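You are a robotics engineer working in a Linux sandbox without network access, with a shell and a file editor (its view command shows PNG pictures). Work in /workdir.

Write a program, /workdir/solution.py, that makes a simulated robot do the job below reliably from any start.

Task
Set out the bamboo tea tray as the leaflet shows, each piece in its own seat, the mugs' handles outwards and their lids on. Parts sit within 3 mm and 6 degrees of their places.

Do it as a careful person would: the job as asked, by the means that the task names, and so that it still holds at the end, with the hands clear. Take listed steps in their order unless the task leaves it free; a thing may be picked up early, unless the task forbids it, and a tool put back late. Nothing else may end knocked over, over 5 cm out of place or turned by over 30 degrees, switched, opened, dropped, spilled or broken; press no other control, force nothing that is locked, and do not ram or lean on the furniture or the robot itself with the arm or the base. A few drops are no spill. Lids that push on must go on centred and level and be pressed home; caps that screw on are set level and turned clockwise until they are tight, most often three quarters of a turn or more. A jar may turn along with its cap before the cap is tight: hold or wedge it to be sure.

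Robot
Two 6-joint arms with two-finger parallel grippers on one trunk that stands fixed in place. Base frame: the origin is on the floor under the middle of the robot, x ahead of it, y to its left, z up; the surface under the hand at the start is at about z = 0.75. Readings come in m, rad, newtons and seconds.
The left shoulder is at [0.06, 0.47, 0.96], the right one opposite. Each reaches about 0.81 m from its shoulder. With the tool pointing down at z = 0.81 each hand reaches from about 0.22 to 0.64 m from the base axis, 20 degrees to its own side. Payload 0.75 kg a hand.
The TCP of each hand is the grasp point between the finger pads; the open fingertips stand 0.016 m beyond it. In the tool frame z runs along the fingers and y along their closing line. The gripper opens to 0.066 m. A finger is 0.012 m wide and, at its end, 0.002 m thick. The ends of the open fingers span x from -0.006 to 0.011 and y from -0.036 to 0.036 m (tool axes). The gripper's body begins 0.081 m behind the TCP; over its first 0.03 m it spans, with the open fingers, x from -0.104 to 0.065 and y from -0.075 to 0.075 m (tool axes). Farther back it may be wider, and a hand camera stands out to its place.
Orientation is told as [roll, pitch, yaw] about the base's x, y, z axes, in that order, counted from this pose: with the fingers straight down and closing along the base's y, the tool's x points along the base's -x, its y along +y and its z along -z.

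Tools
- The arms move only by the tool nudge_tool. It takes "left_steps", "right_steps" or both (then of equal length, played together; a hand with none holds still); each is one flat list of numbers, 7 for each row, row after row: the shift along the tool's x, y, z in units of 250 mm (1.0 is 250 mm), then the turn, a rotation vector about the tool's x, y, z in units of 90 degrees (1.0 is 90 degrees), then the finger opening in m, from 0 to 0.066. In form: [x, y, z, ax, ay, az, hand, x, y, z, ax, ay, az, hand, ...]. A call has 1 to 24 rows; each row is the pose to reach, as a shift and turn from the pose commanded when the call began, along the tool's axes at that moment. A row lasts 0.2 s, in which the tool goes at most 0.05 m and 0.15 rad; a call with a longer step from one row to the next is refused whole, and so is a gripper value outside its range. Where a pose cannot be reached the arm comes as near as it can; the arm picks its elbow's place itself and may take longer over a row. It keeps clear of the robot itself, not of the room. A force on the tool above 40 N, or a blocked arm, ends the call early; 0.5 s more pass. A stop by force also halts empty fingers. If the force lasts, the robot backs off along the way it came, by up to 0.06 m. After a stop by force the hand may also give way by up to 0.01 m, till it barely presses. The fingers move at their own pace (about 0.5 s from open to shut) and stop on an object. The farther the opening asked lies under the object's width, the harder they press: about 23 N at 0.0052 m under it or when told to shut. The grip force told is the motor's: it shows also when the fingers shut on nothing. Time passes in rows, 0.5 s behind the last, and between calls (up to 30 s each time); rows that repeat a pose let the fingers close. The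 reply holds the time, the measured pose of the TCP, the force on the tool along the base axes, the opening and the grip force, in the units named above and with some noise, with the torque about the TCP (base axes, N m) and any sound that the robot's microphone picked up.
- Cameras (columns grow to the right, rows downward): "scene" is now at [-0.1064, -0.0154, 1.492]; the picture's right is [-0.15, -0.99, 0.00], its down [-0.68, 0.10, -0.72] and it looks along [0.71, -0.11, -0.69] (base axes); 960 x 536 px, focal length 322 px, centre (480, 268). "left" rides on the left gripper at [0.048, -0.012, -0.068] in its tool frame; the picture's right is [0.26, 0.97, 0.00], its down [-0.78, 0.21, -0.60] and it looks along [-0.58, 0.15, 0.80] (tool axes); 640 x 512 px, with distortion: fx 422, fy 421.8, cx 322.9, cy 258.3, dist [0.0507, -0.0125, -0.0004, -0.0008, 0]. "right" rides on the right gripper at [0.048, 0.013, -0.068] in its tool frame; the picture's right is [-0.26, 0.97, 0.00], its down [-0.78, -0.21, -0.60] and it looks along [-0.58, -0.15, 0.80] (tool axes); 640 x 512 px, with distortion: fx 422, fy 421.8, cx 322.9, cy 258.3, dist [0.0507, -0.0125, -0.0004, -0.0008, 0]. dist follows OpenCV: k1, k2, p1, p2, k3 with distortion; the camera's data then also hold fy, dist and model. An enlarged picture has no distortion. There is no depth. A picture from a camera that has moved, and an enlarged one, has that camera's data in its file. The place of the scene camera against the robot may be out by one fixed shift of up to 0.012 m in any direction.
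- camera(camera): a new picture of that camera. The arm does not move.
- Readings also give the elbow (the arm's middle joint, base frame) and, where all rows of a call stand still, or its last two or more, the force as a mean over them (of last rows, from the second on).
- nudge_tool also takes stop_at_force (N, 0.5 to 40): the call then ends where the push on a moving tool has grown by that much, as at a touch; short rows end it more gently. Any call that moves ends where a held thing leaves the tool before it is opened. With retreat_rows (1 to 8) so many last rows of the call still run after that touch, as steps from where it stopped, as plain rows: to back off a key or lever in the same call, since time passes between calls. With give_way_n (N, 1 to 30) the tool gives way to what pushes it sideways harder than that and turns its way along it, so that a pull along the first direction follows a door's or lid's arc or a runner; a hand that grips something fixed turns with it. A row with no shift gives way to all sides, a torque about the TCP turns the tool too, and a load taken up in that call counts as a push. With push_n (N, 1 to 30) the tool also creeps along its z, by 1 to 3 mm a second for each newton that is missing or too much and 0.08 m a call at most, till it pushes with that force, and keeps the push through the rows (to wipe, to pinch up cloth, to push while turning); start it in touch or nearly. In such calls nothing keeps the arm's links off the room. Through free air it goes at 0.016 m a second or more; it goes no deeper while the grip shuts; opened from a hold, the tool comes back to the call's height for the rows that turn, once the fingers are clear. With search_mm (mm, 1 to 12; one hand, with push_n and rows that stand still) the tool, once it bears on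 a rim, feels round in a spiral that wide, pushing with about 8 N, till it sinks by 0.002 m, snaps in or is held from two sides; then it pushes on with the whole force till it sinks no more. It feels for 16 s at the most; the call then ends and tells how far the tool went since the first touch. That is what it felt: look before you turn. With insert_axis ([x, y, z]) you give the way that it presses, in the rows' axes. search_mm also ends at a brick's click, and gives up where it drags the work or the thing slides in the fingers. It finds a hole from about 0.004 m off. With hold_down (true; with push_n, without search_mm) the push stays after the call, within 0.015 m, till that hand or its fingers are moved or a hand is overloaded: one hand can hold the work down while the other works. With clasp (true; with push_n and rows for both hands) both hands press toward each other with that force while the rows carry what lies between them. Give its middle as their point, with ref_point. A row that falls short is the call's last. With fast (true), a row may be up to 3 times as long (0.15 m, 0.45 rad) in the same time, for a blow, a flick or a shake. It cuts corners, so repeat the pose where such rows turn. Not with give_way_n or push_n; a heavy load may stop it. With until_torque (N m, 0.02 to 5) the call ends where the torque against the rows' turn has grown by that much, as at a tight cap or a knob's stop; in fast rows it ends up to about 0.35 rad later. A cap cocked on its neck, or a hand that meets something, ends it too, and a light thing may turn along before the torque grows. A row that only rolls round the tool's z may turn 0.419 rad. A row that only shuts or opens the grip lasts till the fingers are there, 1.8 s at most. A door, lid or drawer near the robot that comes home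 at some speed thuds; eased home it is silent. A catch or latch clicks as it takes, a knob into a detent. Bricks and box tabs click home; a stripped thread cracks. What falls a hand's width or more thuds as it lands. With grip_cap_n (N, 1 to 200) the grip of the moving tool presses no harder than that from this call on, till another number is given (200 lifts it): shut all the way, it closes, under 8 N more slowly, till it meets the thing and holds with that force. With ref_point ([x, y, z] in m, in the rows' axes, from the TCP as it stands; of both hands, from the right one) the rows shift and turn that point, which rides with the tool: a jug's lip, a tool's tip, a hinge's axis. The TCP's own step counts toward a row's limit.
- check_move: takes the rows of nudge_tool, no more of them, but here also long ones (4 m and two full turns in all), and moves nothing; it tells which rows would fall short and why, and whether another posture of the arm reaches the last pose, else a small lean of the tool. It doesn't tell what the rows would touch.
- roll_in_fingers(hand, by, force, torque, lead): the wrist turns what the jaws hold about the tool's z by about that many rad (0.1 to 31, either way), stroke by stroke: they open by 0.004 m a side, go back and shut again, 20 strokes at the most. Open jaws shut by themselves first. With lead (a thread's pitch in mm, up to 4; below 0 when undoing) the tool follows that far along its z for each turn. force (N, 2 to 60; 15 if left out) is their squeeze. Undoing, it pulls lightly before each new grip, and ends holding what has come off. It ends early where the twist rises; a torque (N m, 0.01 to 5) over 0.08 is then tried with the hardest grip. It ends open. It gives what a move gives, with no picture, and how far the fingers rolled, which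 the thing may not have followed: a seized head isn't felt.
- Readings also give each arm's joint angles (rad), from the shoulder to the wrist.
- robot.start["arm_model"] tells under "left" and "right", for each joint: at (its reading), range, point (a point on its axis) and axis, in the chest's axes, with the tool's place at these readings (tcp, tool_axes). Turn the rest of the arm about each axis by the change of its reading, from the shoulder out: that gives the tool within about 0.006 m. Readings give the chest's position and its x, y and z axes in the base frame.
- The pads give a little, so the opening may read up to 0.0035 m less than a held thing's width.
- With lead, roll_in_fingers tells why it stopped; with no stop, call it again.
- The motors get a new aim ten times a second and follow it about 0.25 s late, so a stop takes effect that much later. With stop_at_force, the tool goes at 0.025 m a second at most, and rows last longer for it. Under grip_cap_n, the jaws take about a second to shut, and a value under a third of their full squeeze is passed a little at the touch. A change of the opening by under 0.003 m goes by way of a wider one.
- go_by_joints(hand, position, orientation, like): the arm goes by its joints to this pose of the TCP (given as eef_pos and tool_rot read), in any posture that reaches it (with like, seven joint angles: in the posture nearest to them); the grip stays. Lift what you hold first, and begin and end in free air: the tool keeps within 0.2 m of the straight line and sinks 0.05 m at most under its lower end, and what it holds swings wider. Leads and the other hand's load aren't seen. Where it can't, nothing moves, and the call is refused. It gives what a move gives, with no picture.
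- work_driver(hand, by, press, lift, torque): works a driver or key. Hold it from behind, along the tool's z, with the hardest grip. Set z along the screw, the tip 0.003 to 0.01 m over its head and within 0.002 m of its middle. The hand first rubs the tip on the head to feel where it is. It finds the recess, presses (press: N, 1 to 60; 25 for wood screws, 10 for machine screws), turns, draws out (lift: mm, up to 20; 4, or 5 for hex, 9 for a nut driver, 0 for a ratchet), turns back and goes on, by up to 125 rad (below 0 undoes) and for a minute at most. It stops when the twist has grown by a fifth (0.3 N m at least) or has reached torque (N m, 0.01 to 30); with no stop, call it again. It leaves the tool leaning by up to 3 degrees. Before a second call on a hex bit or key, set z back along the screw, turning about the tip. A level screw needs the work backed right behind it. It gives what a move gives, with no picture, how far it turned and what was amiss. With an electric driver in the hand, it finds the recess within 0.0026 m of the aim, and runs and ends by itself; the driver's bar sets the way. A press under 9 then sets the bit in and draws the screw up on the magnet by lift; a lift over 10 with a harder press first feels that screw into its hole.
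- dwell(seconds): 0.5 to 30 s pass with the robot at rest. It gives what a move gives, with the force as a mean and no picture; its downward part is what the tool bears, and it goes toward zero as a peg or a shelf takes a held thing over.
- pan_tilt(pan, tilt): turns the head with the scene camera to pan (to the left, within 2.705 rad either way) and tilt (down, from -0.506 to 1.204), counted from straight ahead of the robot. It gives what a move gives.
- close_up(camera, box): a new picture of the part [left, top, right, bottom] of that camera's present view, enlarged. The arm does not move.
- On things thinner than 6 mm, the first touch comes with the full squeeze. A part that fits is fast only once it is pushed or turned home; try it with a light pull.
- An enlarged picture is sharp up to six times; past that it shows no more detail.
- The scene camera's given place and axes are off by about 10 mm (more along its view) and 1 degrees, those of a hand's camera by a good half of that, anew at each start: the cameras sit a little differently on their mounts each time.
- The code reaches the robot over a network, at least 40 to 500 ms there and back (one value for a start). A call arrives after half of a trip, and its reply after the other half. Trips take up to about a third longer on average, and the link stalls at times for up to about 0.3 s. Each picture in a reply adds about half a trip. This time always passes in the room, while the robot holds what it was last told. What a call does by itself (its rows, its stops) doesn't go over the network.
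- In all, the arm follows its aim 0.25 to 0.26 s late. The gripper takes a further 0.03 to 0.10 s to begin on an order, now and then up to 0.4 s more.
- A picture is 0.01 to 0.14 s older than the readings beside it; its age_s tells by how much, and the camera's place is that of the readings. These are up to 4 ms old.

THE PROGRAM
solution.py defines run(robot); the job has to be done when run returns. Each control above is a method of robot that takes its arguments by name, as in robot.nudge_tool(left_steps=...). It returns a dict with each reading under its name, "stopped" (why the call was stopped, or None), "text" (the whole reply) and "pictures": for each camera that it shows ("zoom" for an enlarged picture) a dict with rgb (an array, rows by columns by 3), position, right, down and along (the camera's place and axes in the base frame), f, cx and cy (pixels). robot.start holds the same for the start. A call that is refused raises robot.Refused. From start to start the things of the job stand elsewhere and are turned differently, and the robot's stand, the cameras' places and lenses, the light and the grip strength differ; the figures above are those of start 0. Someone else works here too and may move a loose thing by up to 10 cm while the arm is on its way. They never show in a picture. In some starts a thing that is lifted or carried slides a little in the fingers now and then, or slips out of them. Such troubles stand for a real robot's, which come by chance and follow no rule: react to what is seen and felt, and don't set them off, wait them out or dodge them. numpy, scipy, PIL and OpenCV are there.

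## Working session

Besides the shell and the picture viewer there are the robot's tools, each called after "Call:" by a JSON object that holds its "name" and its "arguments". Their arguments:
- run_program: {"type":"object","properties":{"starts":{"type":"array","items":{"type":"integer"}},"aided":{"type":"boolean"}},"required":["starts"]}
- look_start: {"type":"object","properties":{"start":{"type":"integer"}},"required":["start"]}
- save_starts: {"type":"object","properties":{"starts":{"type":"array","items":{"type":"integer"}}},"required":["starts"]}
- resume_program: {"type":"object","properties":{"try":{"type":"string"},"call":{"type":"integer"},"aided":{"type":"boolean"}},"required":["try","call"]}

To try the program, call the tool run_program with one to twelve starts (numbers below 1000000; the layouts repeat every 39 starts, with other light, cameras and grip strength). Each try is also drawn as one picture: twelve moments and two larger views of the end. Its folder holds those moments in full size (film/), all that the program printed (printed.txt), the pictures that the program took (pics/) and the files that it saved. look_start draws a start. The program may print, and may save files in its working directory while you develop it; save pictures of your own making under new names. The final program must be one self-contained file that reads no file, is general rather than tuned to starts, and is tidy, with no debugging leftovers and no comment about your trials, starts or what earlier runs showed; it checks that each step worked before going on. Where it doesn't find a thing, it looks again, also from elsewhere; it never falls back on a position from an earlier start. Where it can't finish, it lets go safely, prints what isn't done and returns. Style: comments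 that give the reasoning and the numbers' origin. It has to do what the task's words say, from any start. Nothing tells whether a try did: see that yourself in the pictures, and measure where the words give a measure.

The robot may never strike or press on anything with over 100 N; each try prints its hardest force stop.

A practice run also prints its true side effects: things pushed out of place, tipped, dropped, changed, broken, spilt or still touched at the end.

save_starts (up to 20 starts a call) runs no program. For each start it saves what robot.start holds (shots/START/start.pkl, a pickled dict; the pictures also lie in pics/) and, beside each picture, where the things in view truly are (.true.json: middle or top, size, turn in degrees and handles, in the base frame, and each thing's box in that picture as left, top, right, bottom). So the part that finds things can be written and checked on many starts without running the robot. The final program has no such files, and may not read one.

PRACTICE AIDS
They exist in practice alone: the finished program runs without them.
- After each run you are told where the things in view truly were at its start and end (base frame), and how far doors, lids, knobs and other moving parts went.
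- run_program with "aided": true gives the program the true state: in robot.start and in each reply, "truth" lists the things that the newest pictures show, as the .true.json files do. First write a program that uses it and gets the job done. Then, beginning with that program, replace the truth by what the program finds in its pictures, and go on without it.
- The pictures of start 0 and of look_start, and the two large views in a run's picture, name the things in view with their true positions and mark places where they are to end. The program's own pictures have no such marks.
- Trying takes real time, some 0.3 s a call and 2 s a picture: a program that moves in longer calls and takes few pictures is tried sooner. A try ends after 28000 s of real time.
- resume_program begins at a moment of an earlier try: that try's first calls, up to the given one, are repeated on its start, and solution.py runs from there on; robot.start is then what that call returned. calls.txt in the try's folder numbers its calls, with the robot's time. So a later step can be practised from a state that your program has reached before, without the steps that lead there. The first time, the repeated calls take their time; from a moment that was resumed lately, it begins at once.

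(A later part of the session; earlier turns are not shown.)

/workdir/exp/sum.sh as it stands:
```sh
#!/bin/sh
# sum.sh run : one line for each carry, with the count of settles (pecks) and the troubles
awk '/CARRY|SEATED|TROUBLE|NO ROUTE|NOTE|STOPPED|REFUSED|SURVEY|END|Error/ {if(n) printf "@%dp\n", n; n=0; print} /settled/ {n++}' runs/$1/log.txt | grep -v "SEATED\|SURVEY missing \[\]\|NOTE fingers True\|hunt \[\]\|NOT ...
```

```bash
cd /workdir && cat src/j_grips.py; sed -n 120,340p src/k_route.py
```

```text
# --------------------------------------------------------------------------
# Grips, and the room that a hand needs.
# --------------------------------------------------------------------------

def grip_sites(name):
    """Where a piece can be held: point, closing axis, width, depth (all mm) and a cost.

    The depth is how far the fingertips go beyond the point.  Sites cost more the farther
    they lie from the middle of the weight, or the less they leave to hold on to.
    """
    if "stick" in name:
        return [((0, 0, z), X, 12, 3.5, cost)
                for z, cost in ((73, 0), (62, 0.1), (52, 0.4), (42, 0.6), (30, 1))]
    if "carton" in name:
        return ([((0, y, z), X, 27, 5, abs(y) / 40 + cost)
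                 for y in (0, 11, -11) for z, cost in ((50, 0), (57, 0.3), (32, 0.3))]
                + [((0, 0, z), Y, 43, 5, cost) for z, cost in ((50, 0.1), (57, 0.4), (32, 0.3))])
    if name == "mug":
        # Too wide for the jaws, it is pinched by its wall, clear of the handle; see on_wall.
        # Toppled with its rim out of reach, it is held across its body, short of the widest place.
        return ([((0, 0, z), turn(angle * DEG * Z) @ X, 4, 3, cost)
                 for angle in range(40, 321, 20) for z, cost in ((73, 0), (77.5, 0.8))]
                + [(turn(angle * DEG * Z) @ (9.5, 0, z), turn(angle * DEG * Z) @ Y, 63, 0, cost)
                   for angle in range(90, 271, 15) for z, cost in ((36, 7), (24, 8))])
    return {
        "divider": [((x, 0, z), Y, 3.5, 5, abs(x) / 30 + (45 - z) / 40)
                    for x in (0, 8, -8) for z in (45, 34, 22)]
                   + [((0, y, 26), X, 34, 3, 2) for y in (1.5, -1.5)],
        "organiser": [((0, y, 28), X, 42, 5, abs(y) / 50) for y in (0, 25, -25, 50, -50)]
                     + [((x, 0, 31), X, 6, 5, 0.8) for x in (18, -18)]
                     + [((0, y, 32), Y, 4, 5, 1.5) for y in (75, -75)],
        # The fingers may slide along the tray's rib, but not past the grooves' near end at x = -114.
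        "tray": [((x, 0, 15), Y, 31.4, depth, cost)
                 for x, depth, cost in ((-104, 3, 0), (-102, 2, 0.3), (-88, 2, 2), (-60, 2, 3))],
        "milk": [((0, 0, 25.5), X, 39, 7, 0), ((0, 0, 9), X, 31, 3, 1.5)],
        "spoon": [((0, 0, 9), Y, 5.7, 4, 0), ((13, 0, 8.5), Y, 5.3, 3, 0.3), ((-16, 0, 7), Y, 7, 3, 0.5),
                  ((0, 0, 9), Y, 5.7, 1.8, 1.5), ((-16, 0, 7), Y, 7, 1.5, 2), ((-34, 0, 4.7), Y, 8.3, 2, 2.5)],
        "infuser": [((0, 0, 60), X, 56, 3.5, 0), ((0, 0, 61), X, 56, 2, 0.5),
                    ((0, 0, 28), X, 52, 4, 1.5)],
        "lid": [((0, 0, 19), X, 16, 4, 0), ((0, 0, 21), X, 16, 3, 0.2), ((0, 0, 8), X, 60, 3, 2)],
    }[name]


FINGER_GAP = 5 * MM  # on each side of a piece; several times the error of a looked-at grip
BODY_POINTS = {side: HANDS[side].surface_points(11 * MM) for side in SIDES}


@functools.cache
def finger_points(opening):
    """Points on both fingers at an opening: dense on the slim ends, sparse on the roots."""
    sections = np.array(FINGER)
    points = []
    for z in (17.2, 14, 10, 5, 0, -6, -12, -20, -28, -37, -47):
        a, b, inner, outer = (np.interp(z, sections[:, 0], column) for column in sections.T[1:])
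        points += [(x, y, z) for x in np.linspace(a, b, 3 if z > -10 else 5) for y in (inner, outer)]
    points += list(itertools.product(*(np.linspace(low, high, count) for low, high, count
                                       in zip(*FINGER_ROOT, (5, 2, 2)))))
    points = np.array(points) * MM + opening / 2 * Y
    return np.vstack([points, points * [1, -1, 1]])


def hand_points(side, opening):
    return np.vstack([finger_points(opening), BODY_POINTS[side]])


def hand_solids(side, opening):
    """Boxes around a hand; the tapering fingers are taken in short lengths."""
    sections, half = np.array(FINGER), opening / 2 / MM
    blocks = [FINGER_ROOT]
    for low, high in itertools.pairwise((-47, -30, -15, -5, 4, 11, 17.2)):
        a, b, _, outer = (np.interp(low, sections[:, 0], column) for column in sections.T[1:])
        blocks.append(((a, 0, low), (b, outer, high)))
    corners = [(np.array(pair) + half * Y) * [1, sign, 1] for pair in blocks for sign in (1, -1)]
    corners += HAND_BLOCKS + [np.array(CAMERA_BLOCK) * [1, 1 if side == "right" else -1, 1]]
    return [box(np.min(pair, axis=0), np.max(pair, axis=0)) for pair in corners]


def spread_over(poses, points):
    """Points carried by each of many poses."""
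    return points @ np.swapaxes(poses[..., :3, :3], -1, -2) + poses[..., None, :3, 3]


class Grips:
    """Tool poses in a piece's frame, with the width between the pads and a cost for each."""

    def __init__(self, poses, widths, costs):
        self.poses, self.widths, self.costs = np.array(poses), np.array(widths), np.array(costs)
        self.openings = np.minimum(self.widths + 2 * FINGER_GAP, WIDE_OPEN).round(4)

    def only(self, chosen):
        return Grips(self.poses[chosen], self.widths[chosen], self.costs[chosen])

    def shunning(self, tried):
        """The same grips, dearer within some 30 degrees and 15 mm of those tried in vain."""
        costs = self.costs.copy()
        for pose in tried:
            change = (self.poses - pose)[:, :3]
            costs += 1.5 * np.exp(-2 * np.sum(change[..., :3] ** 2, axis=(1, 2))
                                  - np.sum((change @ np.append(PAD, 1) / (15 * MM)) ** 2, axis=1))
        return Grips(self.poses, self.widths, costs)


def on_wall(pose, outward):
    """Moves a grip from the mug's axis to its wall: the pose, and what the wall's curve adds to its width.

    Leaning fingers span a chord of the rim, which is centred here.  The shares of the chord's
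    bulge are from fitting the fingers' shape to the wall.
    """
    points, sideways = apply(pose, finger_points(0.0)), np.cross(Z, outward)
    chord = points[points[:, 2] < 85 * MM] @ sideways
    bulge = np.ptp(chord) ** 2 / (8 * 30 * MM)
    shift = (31.6 * MM - 0.45 * bulge) * outward - 0.4 * (chord.max() + chord.min()) * sideways
    return shifted(pose, shift), 0.6 * bulge


@functools.cache
def grips_of(kind):
    """Every site with every lean about its closing axis, as far as the piece leaves room."""
    found = []
    for point, axis, width, depth, cost in grip_sites(kind.name):
        # For a piece that is alike when turned half round, half the leans say all.
        for lean, sign in itertools.product(range(-170 if kind.spins == 1 else 0, 181, 10), (1, -1)):
            along = turn(lean * DEG * axis) @ -Z
            rot = np.column_stack([np.cross(sign * axis, along), sign * axis, along])
            pose = pose_of(rot, (point - rot @ [PAD[0] / MM, 0, FINGER[-1][0] - depth]) * MM)
            pose, extra = on_wall(pose, axis) if kind.name == "mug" and width < 7 else (pose, 0.0)
            held = round(width * MM + extra, 3 if extra else 4)
            deepest = 5 * MM if kind.is_board else 1 * MM  # a board's solids leave out its grooves
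            if (extra < 4 * MM
                    and distances(kind.solids, apply(pose, finger_points(held))).min() > -deepest
                    and distances(kind.solids, apply(pose, BODY_POINTS["left"])).min() > 5 * MM):
                found.append((pose, held, cost + 0.3 * (extra / MM) ** 2))
    return Grips(*zip(*found))


def effort(side, tools, rise=0.0):
    """The cost of tool poses to an arm; infinite unless it reaches them, also lifted by rise."""
    joints, spare = joints_for(side, tools)
    if rise:
        wrist = tools[..., :3, 3] - WRIST_TO_TCP * tools[..., :3, 2] + rise * Z - SHOULDER[side]
        spare = np.minimum(spare, ARM_SPAN - np.linalg.norm(wrist, axis=-1))
    # The limits leave room for the joints' offsets.  With the elbow or the wrist nearly
    # straight, the arm follows small steps badly.
    within = np.all((joints > [-1.9, -1.2, 0.3, -1.9, 0.3, -2.85])
                    & (joints < [1.9, 1.185, 2.8, 1.9, 1.85, 2.85]), axis=-1) & (spare > 5 * MM)
    lean = np.arccos(np.clip(-tools[..., 2, 2], -1, 1))
    cost = (0.7 * lean ** 2 + 2.5 * np.maximum(1 - spare / (45 * MM), 0) ** 2
            + np.maximum((joints[..., 1] - 1.12) / 0.065, 0) ** 2
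            + np.maximum(1.5 - joints[..., 4] / 0.45, 0) ** 2
            + 0.02 * joints[..., 5] ** 2 + 0.05 * joints[..., 3] ** 2
            + 0.4 * np.maximum(-tools[..., 2, 0], 0))  # from below, the camera sees less
    return np.where(within & (lean < 85 * DEG), cost, np.inf)


class Terrain:
    """The heights of all that stands on the counter.  What is free here is free from above."""

    CELL = 2 * MM
    CORNER, SHAPE = np.array([-0.1, -0.9]), (540, 900)
    MARGINS = (0, 1, 2, 4, 9)  # in cells

    def __init__(self, scene, without=()):
        self.heights = np.full(self.SHAPE, TABLE_Z, np.float32)
        faces = []
        for thing in scene.things():
            if thing not in without:
                corners = apply(thing.pose, thing.mesh.points)[thing.mesh.triangles]
                faces.append(corners[thing.mesh.normals @ thing.pose[2, :3] > 0.02])
        faces = np.vstack(faces)
        tops = faces[:, :, 2].max(axis=1)
        outlines = np.round(16 * (faces[:, :, :2] - self.CORNER) / self.CELL).astype(np.int32)
        for face in np.argsort(tops):
            cv2.fillConvexPoly(self.heights, outlines[face, :, ::-1].copy(), tops[face], cv2.LINE_8, 4)
        # The narrow margins bar a grip, the wide ones only cost; so they get what is merely suspected.
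        self.levels = np.stack([
            cv2.dilate(np.maximum(self.heights, scene.clutter if margin < 4 else scene.suspected),
                       cv2.getStructuringElement(cv2.MORPH_ELLIPSE, (2 * margin + 1,) * 2)).ravel()
            for margin in self.MARGINS], axis=1)
        self.lows = cv2.erode(self.heights, np.ones((5, 5))).ravel()  # the lowest within 4 mm

    @classmethod
    def cells(cls, points):
        index = ((points[..., :2] - cls.CORNER) / cls.CELL + 0.5).astype(int)
        return (index[..., 0].clip(0, cls.SHAPE[0] - 1) * cls.SHAPE[1]
                + index[..., 1].clip(0, cls.SHAPE[1] - 1))

    def headroom(self, poses, points):
        """How high some points are over the terrain widened by 0, 2, 4, 8 and 18 mm (n x 5)."""
        out = [np.zeros((0, self.levels.shape[1]))]
        for first in range(0, len(poses), 200):
            world = spread_over(poses[first:first + 200], points).astype(np.float32)
            out.append((world[..., 2:] - self.levels[self.cells(world)]).min(axis=1))
        return np.vstack(out)

    def crowding(self, side, tools, opening):
        """The cost of a hand's nearness to things; infinite where it would touch."""
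        cost = np.full(len(tools), np.inf)
        fingers = self.headroom(tools, finger_points(opening))
        free = (fingers[:, 0] > -0.7 * MM) & (fingers[:, 1] > -2 * MM)  # tips may graze the floor
        body = self.headroom(tools[free], BODY_POINTS[side])
        near = ((fingers[free, 2:4] < -1 * MM) @ [0.8, 0.3] + 0.3 * (fingers[free, 0] < 1 * MM)
                + (body[:, 3:] < [8 * MM, 15 * MM]) @ [0.7, 0.2])
        cost[free] = np.where(body[:, 2] > 4 * MM, near, np.inf)
        return cost
class Route:
    RELAY, HANDOVER = 2.5, 3.0  # as much as a cramped and far-stretched grip costs

    def __init__(self, scene, piece, seat, rng, without=()):
        self.scene, self.piece, self.seat, self.rng = scene, piece, seat, rng
        self.kind, self.grips = piece.kind, grips_of(piece.kind).shunning(piece.tried_grips)
        self.holder = next((arm for arm in scene.arms if arm.held is piece), None)
        if self.holder:  # its present grip comes first, and is the only one to start with
            self.grips = Grips([inv(piece.pose) @ self.holder.pose, *self.grips.poses],
                               [self.holder.width + PAD_GIVE, *self.grips.widths], [0, *self.grips.costs])
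        self.terrain = Terrain(scene, [piece, *without])
        self.likes = self.kind.likes()
        self.goals, self.drops, self.goal_costs = seat.goals(self)
        self.spots, self.spot_costs = np.zeros((0, 4, 4)), np.zeros(0)

    def rate(self, side, grips, poses, rise):
        """The cost of each grip (columns) on the piece at each pose (rows)."""
        return self.rate_tools(side, poses[:, None] @ grips.poses, grips.openings, rise)

    def rate_tools(self, side, tools, openings, rise):
        cost = effort(side, tools, rise)
        for opening in np.unique(openings):
            chosen = np.isfinite(cost) & (openings == opening)
            cost[chosen] += self.terrain.crowding(side, tools[chosen], opening)
        return cost

    def picks(self, stage):
        """Tool poses to start with (rows) for each grip (columns), their openings and each arm's costs.

        Closing fingers can also turn a loose piece a little, if they start wider apart.
        """
        grips, pose = self.grips, self.piece.pose
        if self.holder:
            costs = {side: np.full((1, len(grips.costs)), np.inf) for side in SIDES}
            costs[self.holder.side][0, 0] = 0
            return (pose @ grips.poses)[None], grips.openings[None], costs
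        poses = pose @ self.likes
        if self.kind.name == "divider" and pose[2, 2] < 0.7:  # either end may go down
            poses = np.vstack([poses, poses @ self.kind.upended])
        turns = [0 * Z]
        if stage and not self.scene.is_held_fast(self.piece):
            light = self.kind.mass < 0.1
            swivels = light and bool(self.kind.spins or pose[2, 2] < 0.7)
            ways = [7 * X, 7 * Y] + [16 * Z] * swivels + [20 * X, 20 * Y] * (light and stage > 1)
            turns += [sign * way * DEG for way in ways for sign in (1, -1)]
        square = poses[:, None] @ grips.poses @ pose_of(pos=PAD)
        tools = np.tile(square, (len(turns), 1, 1, 1))
        tools[..., :3, :3] = np.vstack([turn(way) @ square[..., :3, :3] for way in turns])
        tools = tools @ pose_of(pos=-PAD)
        angles = np.repeat(np.linalg.norm(turns, axis=1), len(poses))[:, None]
        openings = np.minimum(grips.openings + 8 * MM * (angles > 10 * DEG), WIDE_OPEN).round(4)
        extra = grips.costs + (angles > 0) + angles / (15 * DEG)
        return tools, openings, {side: self.rate_tools(side, tools, openings, 40 * MM) + extra
                                 for side in SIDES}

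    def free_spots(self, count, rests):
        """Random poses in which the piece would lie level, with room around it."""
        terrain, found = self.terrain, []
        for rest in rests:
            rot, tries = upright_turn(rest), 7000
            skin = self.kind.skin @ rot.T
            foot = skin[skin[:, 2] < skin[:, 2].min() + 1.5 * MM]
            poses = np.tile(np.eye(4), (tries, 1, 1))
            poses[:, :3, :3] = about(2, self.rng.uniform(0, 2 * np.pi, tries))
            poses[:, :2, 3] = self.rng.normal([0.36, 0], [0.1, 0.14], (tries, 2))
            poses = poses[self.scene.open_ground.ravel()[terrain.cells(poses[:, :3, 3])]][:2500]
            under = terrain.cells(spread_over(poses, foot))
            floor = terrain.levels[under, 0].max(axis=1)
            poses[:, 2, 3] = floor - skin[:, 2].min()
            room = terrain.headroom(poses, skin)
            # The foot may bridge a pocket, if it is borne near its edge in each of eight directions.
            outward = (foot - foot.mean(axis=0))[:, :2] @ circle(0, 0, 1, 8).T
            borne = (terrain.lows[under] > floor[:, None] - 1 * MM) @ (outward >= 0.7 * outward.max(axis=0))
            good = (borne.all(axis=1) & (floor < TABLE_Z + 17 * MM) & (room[:, 3] > -1 * MM)
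                    & self.scene.open_ground.ravel()[under].all(axis=1))
            cost = 0.3 * (room[:, 4] < -1 * MM) + 1.5 * (rest[2] < 0.9) + self.scene.brink(poses[:, :3, 3])
            found += list(zip(poses[good] @ pose_of(rot), cost[good]))[:count]
        return (np.array([pose for pose, _ in found]).reshape(-1, 4, 4),
                np.array([cost for _, cost in found]))

    def to_seat(self, side, grips):
        return self.rate(side, grips, self.goals, self.seat.depth + 15 * MM) + self.goal_costs[:, None]

    def lay_relays(self, useful, rests, legs):
        """Picks spots on the way, each with the cost of going on from it in up to so many legs."""
        spots, own = self.free_spots(120 if self.kind.spins else 25, rests)
        self.spots = (spots[:, None] @ self.likes).reshape(-1, 4, 4)
        grips = {side: self.grips.only(useful[side]) for side in SIDES}
        there = {side: self.rate(side, grips[side], self.spots, 40 * MM).reshape(
            len(spots), len(self.likes), len(useful[side])).min(axis=1) for side in SIDES}
        onward = {side: self.to_seat(side, grips[side]).min(axis=0) for side in SIDES}
        for _ in range(legs):
            costs = self.RELAY + own + np.hstack([there[side] + grips[side].costs + onward[side]
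                                                  for side in SIDES]).min(axis=1, initial=np.inf)
            onward = {side: np.minimum(onward[side], (there[side] + costs[:, None]).min(
                axis=0, initial=np.inf)) for side in SIDES}
        kept = np.argsort(costs)[:min(np.isfinite(costs).sum(), 60)]
        self.spots = (spots[kept, None] @ self.likes).reshape(-1, 4, 4)
        self.spot_costs = np.repeat(costs[kept], len(self.likes))

    def onward(self, side, grips):
        """The cost of each way on (rows: goals, then spots) with each grip (columns)."""
        return np.vstack([self.to_seat(side, grips),
                          self.rate(side, grips, self.spots, 40 * MM) + self.spot_costs[:, None]])

    def aim(self, leg, grip):
        """Sets a leg's target for a grip, and returns what is left of the route's cost."""
        costs = self.onward(leg.side, Grips([grip], [leg.width], [0]))[:, 0]
        row = np.argmin(costs)
        if np.isfinite(costs[row]):
            leg.seated = row < len(self.goals) and isinstance(self.seat, Seat)
            leg.drop = self.drops[row] if leg.seated else 0.0
            leg.target = shifted(np.vstack([self.goals, self.spots])[row], -leg.drop * Z)
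        return costs[row]

    def offers(self, side):
        """Tool poses in which a hand holds a piece out to the other, with their costs."""
        toward = 1 if side == "right" else -1
        rots = [turn(toward * bearing * DEG * Z) @ turn(-lean * DEG * Y) @ FINGERS_DOWN
                @ turn(roll * DEG * Z) for bearing in (60, 90) for lean in (20, 40, 60)
                for roll in range(0, 360, 30)]
        # Well over the counter, so that a piece that slips is not lost.
        x = max(0.38, self.scene.home[0] - 0.15)
        tools = np.array([pose_of(rot, np.array([x, 0, z]) - rot @ PAD)
                          for z in (0.88, 0.93) for rot in rots])
        costs = effort(side, tools) + 6 * (tools[:, 2, 3] - 0.88)
        costs[self.terrain.headroom(tools, hand_points(side, 0.03))[:, 4] < 20 * MM] = np.inf
        return tools[np.isfinite(costs)], costs[np.isfinite(costs)]

    def handover(self, side, giving, taking, limit):
        """The cheapest passing of the piece under a limit: its cost, both grips, and the poses."""
        grips, taker, best = self.grips, other_side(side), None
        offers, offer_costs = self.offers(side)
        if not len(offers):
            return None
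        takes = np.argsort(taking)[:min(np.isfinite(taking).sum(), 80)]
        spun = (self.likes[:, None] @ grips.poses[takes]).reshape(-1, 4, 4)
        takes = np.tile(takes, len(self.likes))
        for give in np.argsort(giving)[:60]:
            if giving[give] + taking.min() + self.HANDOVER + 0.5 > limit:
                break
            relative = inv(grips.poses[give]) @ spun
            near = np.flatnonzero((relative[:, 2, 2] < np.cos(65 * DEG)) & (np.linalg.norm(
                spread_over(relative, PAD[None])[:, 0] - PAD, axis=1) > 14 * MM))
            pieces = offers @ inv(grips.poses[give])
            lowest = self.terrain.headroom(pieces, self.kind.skin)[:, 4]
            costs = (effort(taker, offers[:, None] @ relative[near]) + taking[takes[near]]
                     + np.where(lowest > 15 * MM, offer_costs, np.inf)[:, None]
                     + giving[give] + self.HANDOVER)
            solids = hand_solids(side, grips.openings[give])
            for column in np.argsort(costs.min(axis=0))[:25]:
                take, points = takes[near[column]], hand_points(taker, grips.openings[takes[near[column]]])
                if costs[:, column].min() >= limit:
                    break
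                gap = distances(solids, apply(relative[near[column]], points)).min()
                if gap > 3 * MM:
                    tools = offers @ relative[near[column]]
                    total = costs[:, column] + 0.5 * (gap < 6 * MM) + np.where(
                        self.terrain.headroom(tools, points)[:, 4] > 20 * MM, 0, np.inf)
                    row = np.argmin(total)
                    if total[row] < limit:
                        limit = total[row]
                        best = limit, give, take, pieces[row], tools[row]
        return best

    def first_leg(self):
        """The first leg of the cheapest route, or None.  Longer routes are tried only at need."""
        grips, best = self.grips, None
        if not np.isfinite(self.goal_costs).any():
            return None
        seat = {side: self.to_seat(side, grips).min(axis=0) + grips.costs for side in SIDES}

        def leg_for(cost, side, grip):
            row = np.argmin(picks[side][:, grip])
            leg = Leg(cost, side, grips.only([grip]), self.piece.pose, tools[row, grip])
            leg.first_opening = openings[row, grip]
            return leg

        for stage in range(3):
            tools, openings, picks = self.picks(stage)
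            pick = {side: picks[side].min(axis=0) for side in SIDES}
            if stage:
                most = 30 if stage == 1 else 200
                useful = {side: np.unique(np.concatenate(
                    [np.argsort(cost)[:min(np.isfinite(cost).sum(), most)]
                     for cost in (pick[side], seat[side])]
                    + [self.rng.permutation(len(grips.costs))[:100 * (stage - 1)]])) for side in SIDES}
                if not self.kind.is_slim:
                    self.lay_relays(useful, self.kind.rests[:1 if stage == 1 else 3], stage)
            onward = {side: seat[side] - grips.costs for side in SIDES}
            best = None
            for side in SIDES:
                if stage:
                    onward[side][useful[side]] = self.onward(side, grips.only(useful[side])).min(axis=0)
                total = pick[side] + onward[side]
                grip = np.argmin(total)
                if total[grip] < (best.cost if best else np.inf):
                    best = leg_for(total[grip], side, grip)
                    self.aim(best, best.grip)
            # Thin pieces do not stand by themselves; others are passed only as a last resort.
            for side in SIDES if stage > (not self.kind.is_slim) else ():
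                taker = other_side(side)
                passed = self.handover(side, pick[side], onward[taker] + grips.costs,
                                       best.cost if best else 30)
                if passed:
                    cost, give, take, offered, taken = passed
                    best = leg_for(cost, side, give)
                    best.target, best.taker = offered, Leg(0, taker, grips.only([take]), offered, taken)
                    self.aim(best.taker, best.taker.grip)
            if best and best.cost < (3.5, 12, np.inf)[stage]:
                break
        return best
```

```bash
cd /workdir; W=170 sh exp/sum.sh 023_start53 | grep -v "@[1-4]p$" | grep -v refind_held | head -90
```

```text
c67 tray asked -40 slid -38 [-38 -4 0]
c351 milk [439 -426 771] tilt 1 R0 w39 1>0
c356 TROUBLE in pick the milk is not where it was
c566 spoon [372 390 756] tilt 3 L3 w6 3>0 relay [361 -1 765]
c625 spoon [331 201 763] tilt 7 L3 w6 13>20 relay [402 -33 765]
c685 mug [612 278 800] tilt 1 L4 w5 1>0 relay [428 34 765]
c760 plan NO ROUTE ['mug']
c767 ends mug 0.10 
c769 ends mug 0.03 
c771 handle turned 38 True
c771 ends mug 0.15 
c771 mug [707 127 789] tilt 47 L12 w63 56>40 HAND R0 w5 41>10
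c782 TROUBLE in pick the Lhand missed the mug
c792 plan NO ROUTE ['mug']
c792 clearing None.4
c792 uncovering None
c800 mug [713 115 774] tilt 89 L19 w63 48>60 HAND R0 w5 50>20
c816 STOPPED stopped in row 7 (Lhand): the force on the tool passed its limit at 40 N (the readings are from after the stop); the commanded pose is now the measured one
c816 TROUBLE in move stopped in row 7 (Lhand): the force on the tool passed its limit at 40 N (the readings are from after the stop); the commanded pose is now the measur
c817 STOPPED stopped in row 8 (Lhand): the arm was blocked; the commanded pose is now the measured one
c817 TROUBLE in move stopped in row 8 (Lhand): the arm was blocked; the commanded pose is now the measured one
c818 STOPPED stopped in row 8 (Lhand): the arm was blocked; the commanded pose is now the measured one
c818 TROUBLE in move stopped in row 8 (Lhand): the arm was blocked; the commanded pose is now the measured one
c819 STOPPED stopped in row 7 (Lhand): the force on the tool passed its limit at 40 N (the readings are from after the stop); the commanded pose is now the measured one
c819 TROUBLE in move stopped in row 7 (Lhand): the force on the tool passed its limit at 40 N (the readings are from after the stop); the commanded pose is now the measur
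c822 mug [685 132 811] tilt 92 L5 w60 39>60 HAND R0 w5 55>20
c823 STOPPED stopped in row 5 (Lhand): the force on the tool passed its limit at 40 N (the readings are from after the stop); the commanded pose is now the measured one (..1)
c824 hop L[652 122 920]
c830 set_down mug (..1)
c845 clearing infuser.7
c845 infuser [548 151 790] L0 w56 10>10 relay [403 138 758] (..1)
c871 clearing infuser.3
c871 infuser [403 140 790] L0 w56 0>0 relay [395 177 758] (..1)
c897 clearing infuser.1
c897 infuser [300 -123 782] R0 w56 0>0 relay [514 -382 758] (..1)
c922 clearing None.0
c922 uncovering None
c928 ends mug 0.27 
c930 ends mug 0.25 
c932 ends mug 0.30 
c932 mug [652 248 783] tilt 99 L12 w63 25>60 HAND R0 w5 47>20
c954 rethink in pass_over 
c954 new leg L6 w60 60>60 HAND R0 w5 79>20
c971 STOPPED stopped in row 2 (Lhand): the held thing Lthe tool; the commanded pose is now the measured one
c971 TROUBLE in set_fingers stopped in row 2 (Lhand): the held thing Lthe tool; the commanded pose is now the measured one
c976 rethink in pass_over 
c976 new leg L6 w60 61>60 HAND R0 w5 75>30
c977 TROUBLE in move the mug Lthe Lhand
c989 SURVEY missing ['mug'] (..1)
c989 clearing None.0
c989 uncovering lid
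c989 lid [374 301 772] L0 w16 0>0 relay [472 153 758]
c1015 SURVEY missing ['mug'] (..1)
c1015 clearing None.0
c1015 uncovering lid
c1015 lid [500 432 764] L0 w16 0>0 relay [354 298 758] (..1)
c1119 lid [394 -191 864] tilt 1 R0 w16 1>1 @1p (..1)
c1184 votes org+7 cof+3 cof+4 sug+4 sug+4 div+2 div+4 mil+4 mil+4 red+4 yel+6 gre+6 spo+5 spo+5 mug+4 mug+0 inf+0 inf+0 lid+3 lid+0 (..2)
c1197 seek_in mug False
c1197 hunt ['mug'] (..1)
c1262 clearing None.0
c1262 uncovering None (..1)
c1277 seek_in mug False
c1277 hunt ['mug'] (..1)
c1339 clearing None.0
c1339 uncovering None
c1348 mug [604 -590 806] tilt 2 R1 w5 8>10
c1352 rethink in pick 
c1361 mug [625 -569 805] tilt 2 R0 w5 10>10
c1366 rethink in pick 
c1375 mug [625 -569 805] tilt 3 R1 w5 23>20
c1379 TROUBLE in pick the mug is not where it was (..1)
c1387 clearing None.0
c1387 uncovering None
c1393 mug [626 -582 813] tilt 2 R1 w5 21>20
c1397 rethink in pick 
c1572 TROUBLE in put_down the mug is not in the Rhand as thought
c1577 hop R[379 8 907]
c1583 mug [400 0 856] tilt 7 R3 w5 40>47 relay [389 47 766]
c1584 hop R[362 37 868] (..1)
c1633 votes org+7 cof+3 cof+3 sug+3 sug+4 div+2 div+4 mil+6 mil+6 red+6 yel+7 gre+6 spo+6 spo+7 mug+4 mug+0 inf+0 inf+0 lid+3 lid+0 (..1)
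c1643 ends mug -0.05 
c1645 ends mug 0.11 
c1647 ends mug 0.23  (..1)
c1709 clearing None.0
c1709 uncovering None (..1)
c1723 seek_in mug False (..2)
c1783 clearing None.0
c1783 uncovering None (..1)
```

View /workdir/runs/023_start53/pics/007_zoom.png

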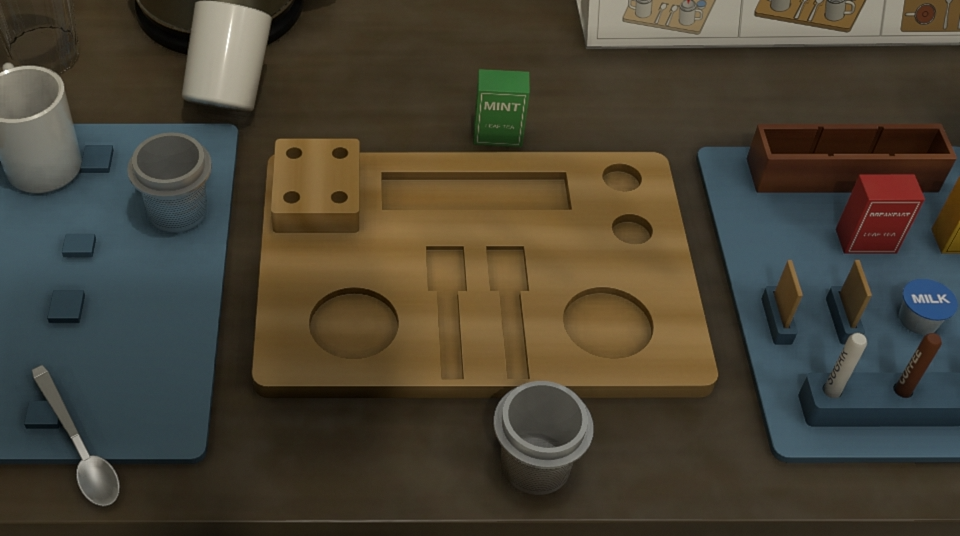

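```bash
cd /workdir && awk '{n=substr($2,2)+0} (n>=771&&n<=786)||(n>=932&&n<=978)' runs/023_start53/log.txt | grep -v "TEXT" | cut -c8-170 | grep -v " see .*zoom"; grep "found mug" runs/023_start53/log.txt | cut -c1-100
```

```text
c771 NOTE handle turned 38.0 True
c771   see 771_left lefmat:0.98 mug:0.93 org:0.49! tra:0.71 rigmat:0.94 yelcar:0.45! grecar:0.63 inf:0.61 mil:0.74
c771   refind mug True cpu 0.7
c771 NOTE ends mug 0.15 
c771 plan cpu 2.6 
c771 CARRY mug [707.1 127.7 789.6] tilt 47 seat [-62.  96.   8.] left cost 12.9 w63 pad[-3.3 12.3 36. ] lean 56>40 HAND right cost 0.0 w5 pad[24.1 19.6 73.2] lean 
c771  pick
c776    move l pace 30.0 miss [1.  1.  0.2] dq [ 1.7  0.7 -1.3 -1.  -1.  -0. ] F [ 6.5 -0.7 -1.9] w 65.6
c777   glance True [] cpu 0.1
c778   see 778_left tra:0.76 mug:0.67 rigmat:0.79 org:0.78 cofsti:0.85 lefmat:0.84 yelcar:0.90 grecar:0.80 inf:0.74 mil:0.83
c778   refind mug True cpu 0.1
c779    move l pace 10.0 miss [-0.1 -0.4  1.6] dq [ 0.3 -1.2 -2.5  1.   4.6  0.9] F [ 3.5 -0.3 -1. ] w 65.6
c780   see 780_left mug:0.55 tra:0.74 org:0.84 lefmat:0.95 rigmat:0.82
c780  check mug True 0.55  
c781    move l pace 3.8 miss [-0.2 -1.  -0.9] dq [-1.   4.9 -7.6  4.1  4.   0.7] F [-9.7  3.2  0.8] w 65.6
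c782    fingers l asked 0.0 read 54.0
c782 TROUBLE in pick the left hand missed the mug
c782 RECOVER
c783    fingers l asked 64.0 read 63.8
c784    move l pace 10.0 miss [ 0.6 -1.1  0.2] dq [ -0.2   6.5 -12.6   1.2   6.   -0.6] F [-3.8  1.7 -1. ] w 63.8
c932   see 932_left lefmat:0.91 mug:0.96
c932   refind mug True cpu 0.9
c932 NOTE ends mug 0.30 
c932 plan cpu 2.0 
c932 CARRY mug [652.4 248.5 783.7] tilt 99 seat [-62.  96.   8.] left cost 12.6 w63 pad[-8.7  8.7 34.4] lean 25>60 HAND right cost 0.0 w5 pad[ 8.1 30.  73.2] lean 
c932  pick
c935    move l pace 30.0 miss [ 0.9  0.1 -0.9] dq [ 1.2  3.1 -2.7 -0.6 -2.4  3.7] F [-5.2  3.2 -2.8] w 66.0
c936   glance True [] cpu 0.1
c937   see 937_left lefmat:0.93 mug:0.94 lid:0.79
c937   refind mug True cpu 0.2
c938    move l pace 10.0 miss [-0.3 -0.2 -1.1] dq [-0.6  1.1  1.5  0.5 -1.5 -0.3] F [ 1.1 -1.4 -0.3] w 66.0
c939   see 939_left mug:0.92 lefmat:0.92 lid:0.70
c939  check mug True 0.92  
c940    move l pace 10.0 miss [ 0.6 -0.9  2.5] dq [-0.3 -1.5 -5.7 -2.8  3.8  3.8] F [-5.   2.2 -1.6] w 66.0
c941    move l pace 10.0 miss [-0.8  0.2 -3.9] dq [-0.4  5.7  1.3  0.4 -1.4  0.7] F [ 1.6 -0.1  0.6] w 66.0
c942    move l pace 3.8 miss [ 0.9 -0.1  2.3] dq [-0.4 -2.7 -1.   3.4 -0.2 -3.9] F [-4.   1.8 -0.3] w 66.0
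c943    move l pace 10.0 miss [-0.7  0.3  0.5] dq [-0.1 -1.8  0.9 -1.1  3.7  2.5] F [10.1 -5.  -0.4] w 66.0
c944    fingers l asked 0.0 read 61.8
c945    move l pace 5.0 miss [ 0.4 -0.4  3.2] dq [-1.1 -4.8 -0.4  2.3  1.7 -2.7] F [-3.   1.5 -3.4] w 60.0
c945  pass_over
c952    move l pace 30.0 miss [0.4 0.1 2.3] dq [  0.9  -4.3   3.5 -10.1   1.3   9.8] F [-0.9 -0.2 -2.8] w 59.0
c953   see 953_left mug:0.24! tra:0.90 spo:0.96 spo:0.99
c954 NOTE refind_held mug False
c954 NOTE refind_held mug True
c954  check mug True 0.87  inhand [ 0.6 32.9 -0.7 -6.4  0.3 -3.8] 
c954 NOTE rethink in pass_over 
c954 NOTE new leg left cost 6.2 w60 pad[-13.9  13.8  30.9] lean 60>60 HAND right cost 0.0 w5 pad[-31.   -2.7  73.2] lean 79>20 seat drop 0
c954  pass_over
c955    move l pace 30.0 miss [0.3 0.1 3.2] dq [-0.8 -7.4 -0.5  7.4 -3.6 -9.4] F [ 3.4 -2.  -2.5] w 59.0
c956   see 956_left tra:0.87 mug:0.71 org:0.80 spo:0.91 mug:0.83 grecar:0.82 yelcar:0.85 div:0.80 redcar:0.60 mil:0.91
c957  check mug True 0.78  inhand [-0.1  1.6  0.6 -0.5 -0.6  0.3] 
c958    move l pace 10.0 miss [-0.3  0.4  1.4] dq [ 0.  -4.5  5.5 -8.7 -0.9  9.3] F [ 0.3 -0.2 -3.1] w 59.0
c960    move r pace 30.0 miss [-1.1  0.3  1.9] dq [ 1.1 -4.1  0.9 -0.6  3.3 -1.3] F [ 2.7  1.2 -0.9] w 15.0
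c961    move r pace 10.0 miss [0.5 0.8 1.2] dq [ 0.2  3.2 -7.  -0.7  6.1 -0.9] F [-1.8 -1.3 -0.7] w 15.0
c963   see 963_right mug:0.74 tra:0.83
c964  check mug True 0.78  
c965    move r pace 10.0 miss [0.5 0.  1.8] dq [-1.3 -1.2 -4.  -2.7  3.5 -4.9] F [-0.4 -0.3 -1.8] w 15.0
c967   see 967_right mug:0.77 tra:0.87
c967  check mug True 0.77  
c968    move r pace 5.0 miss [1.2 0.3 1.7] dq [-1.2  0.7 -3.9  2.9  3.7 -5.6] F [-1.8 -1.   0. ] w 15.0
c970    move r pace 10.0 miss [ 0.7 -0.4  0.7] dq [-1.  -3.3  1.1 -0.1 -3.4 -0.8] F [ 2.4  0.6 -1.6] w 15.0
c971 STOPPED stopped in row 2 (left hand): the held thing left the tool; the commanded pose is now the measured one
c971 TROUBLE in set_fingers stopped in row 2 (left hand): the held thing left the tool; the commanded pose is now the measured one
c972    fingers r asked 19.0 read 18.7
c973    move r pace 10.0 miss [ -0.9  -1.  -10.2] dq [ -0.4  16.8   1.  -11.1  -6.9   2.7] F [-1.9  0.  -0.7] w 18.7
c975    move r pace 30.0 miss [ 1.1  2.4 -0.2] dq [ 34.    5.6  -2.9 -17.5   2.   27. ] F [ 1.8 -0.9  0.1] w 18.7
c976 NOTE rethink in pass_over 
c976 NOTE new leg left cost 6.4 w60 pad[-13.3  13.8  30.9] lean 61>60 HAND right cost 0.0 w5 pad[-2.1 31.  73.2] lean 75>30 seat drop 0
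c976  pass_over
c977 TROUBLE in move the mug left the left hand
c977 RECOVER
c978    fingers l asked 10.0 read 10.1
   5.4 c8   found mug 0.95 [623.2 284.7 800.1] tilt 1 
   5.4 c8   found mug 0.90 [713.8 120.2 788.7] tilt 46 
1554.6 c844   found mug 0.96 [652.2 248.4 784. ] tilt 99 
2455.0 c1294   found mug 0.76 [ 613.4 -576.   808. ] tilt 0 
2514.9 c1315   found mug 0.76 [ 622.2 -585.8  798.7] tilt 2 
2527.4 c1318   found mug 0.75 [ 605.9 -574.9  805.9] tilt 0 
2621.2 c1352   found mug 0.65 [ 635.1 -576.6  806.8] tilt 2 
2699.1 c1386   found mug 0.59 [ 586.2 -566.7  822.2] tilt 71 
2699.1 c1390   found mug 0.55 [ 586.6 -569.4  820.6] tilt 70 
2713.8 c1393   found mug 0.81 [ 626.4 -582.6  813.5] tilt 2 
2724.4 c1397   found mug 0.67 [ 618.5 -563.9  807.5] tilt 3 
3108.5 c1602   found mug 0.55 [401.6  67.4 819.6] tilt 166 
3178.9 c1639   found mug 0.53 [384.2  39.1 828.8] tilt 171 
```

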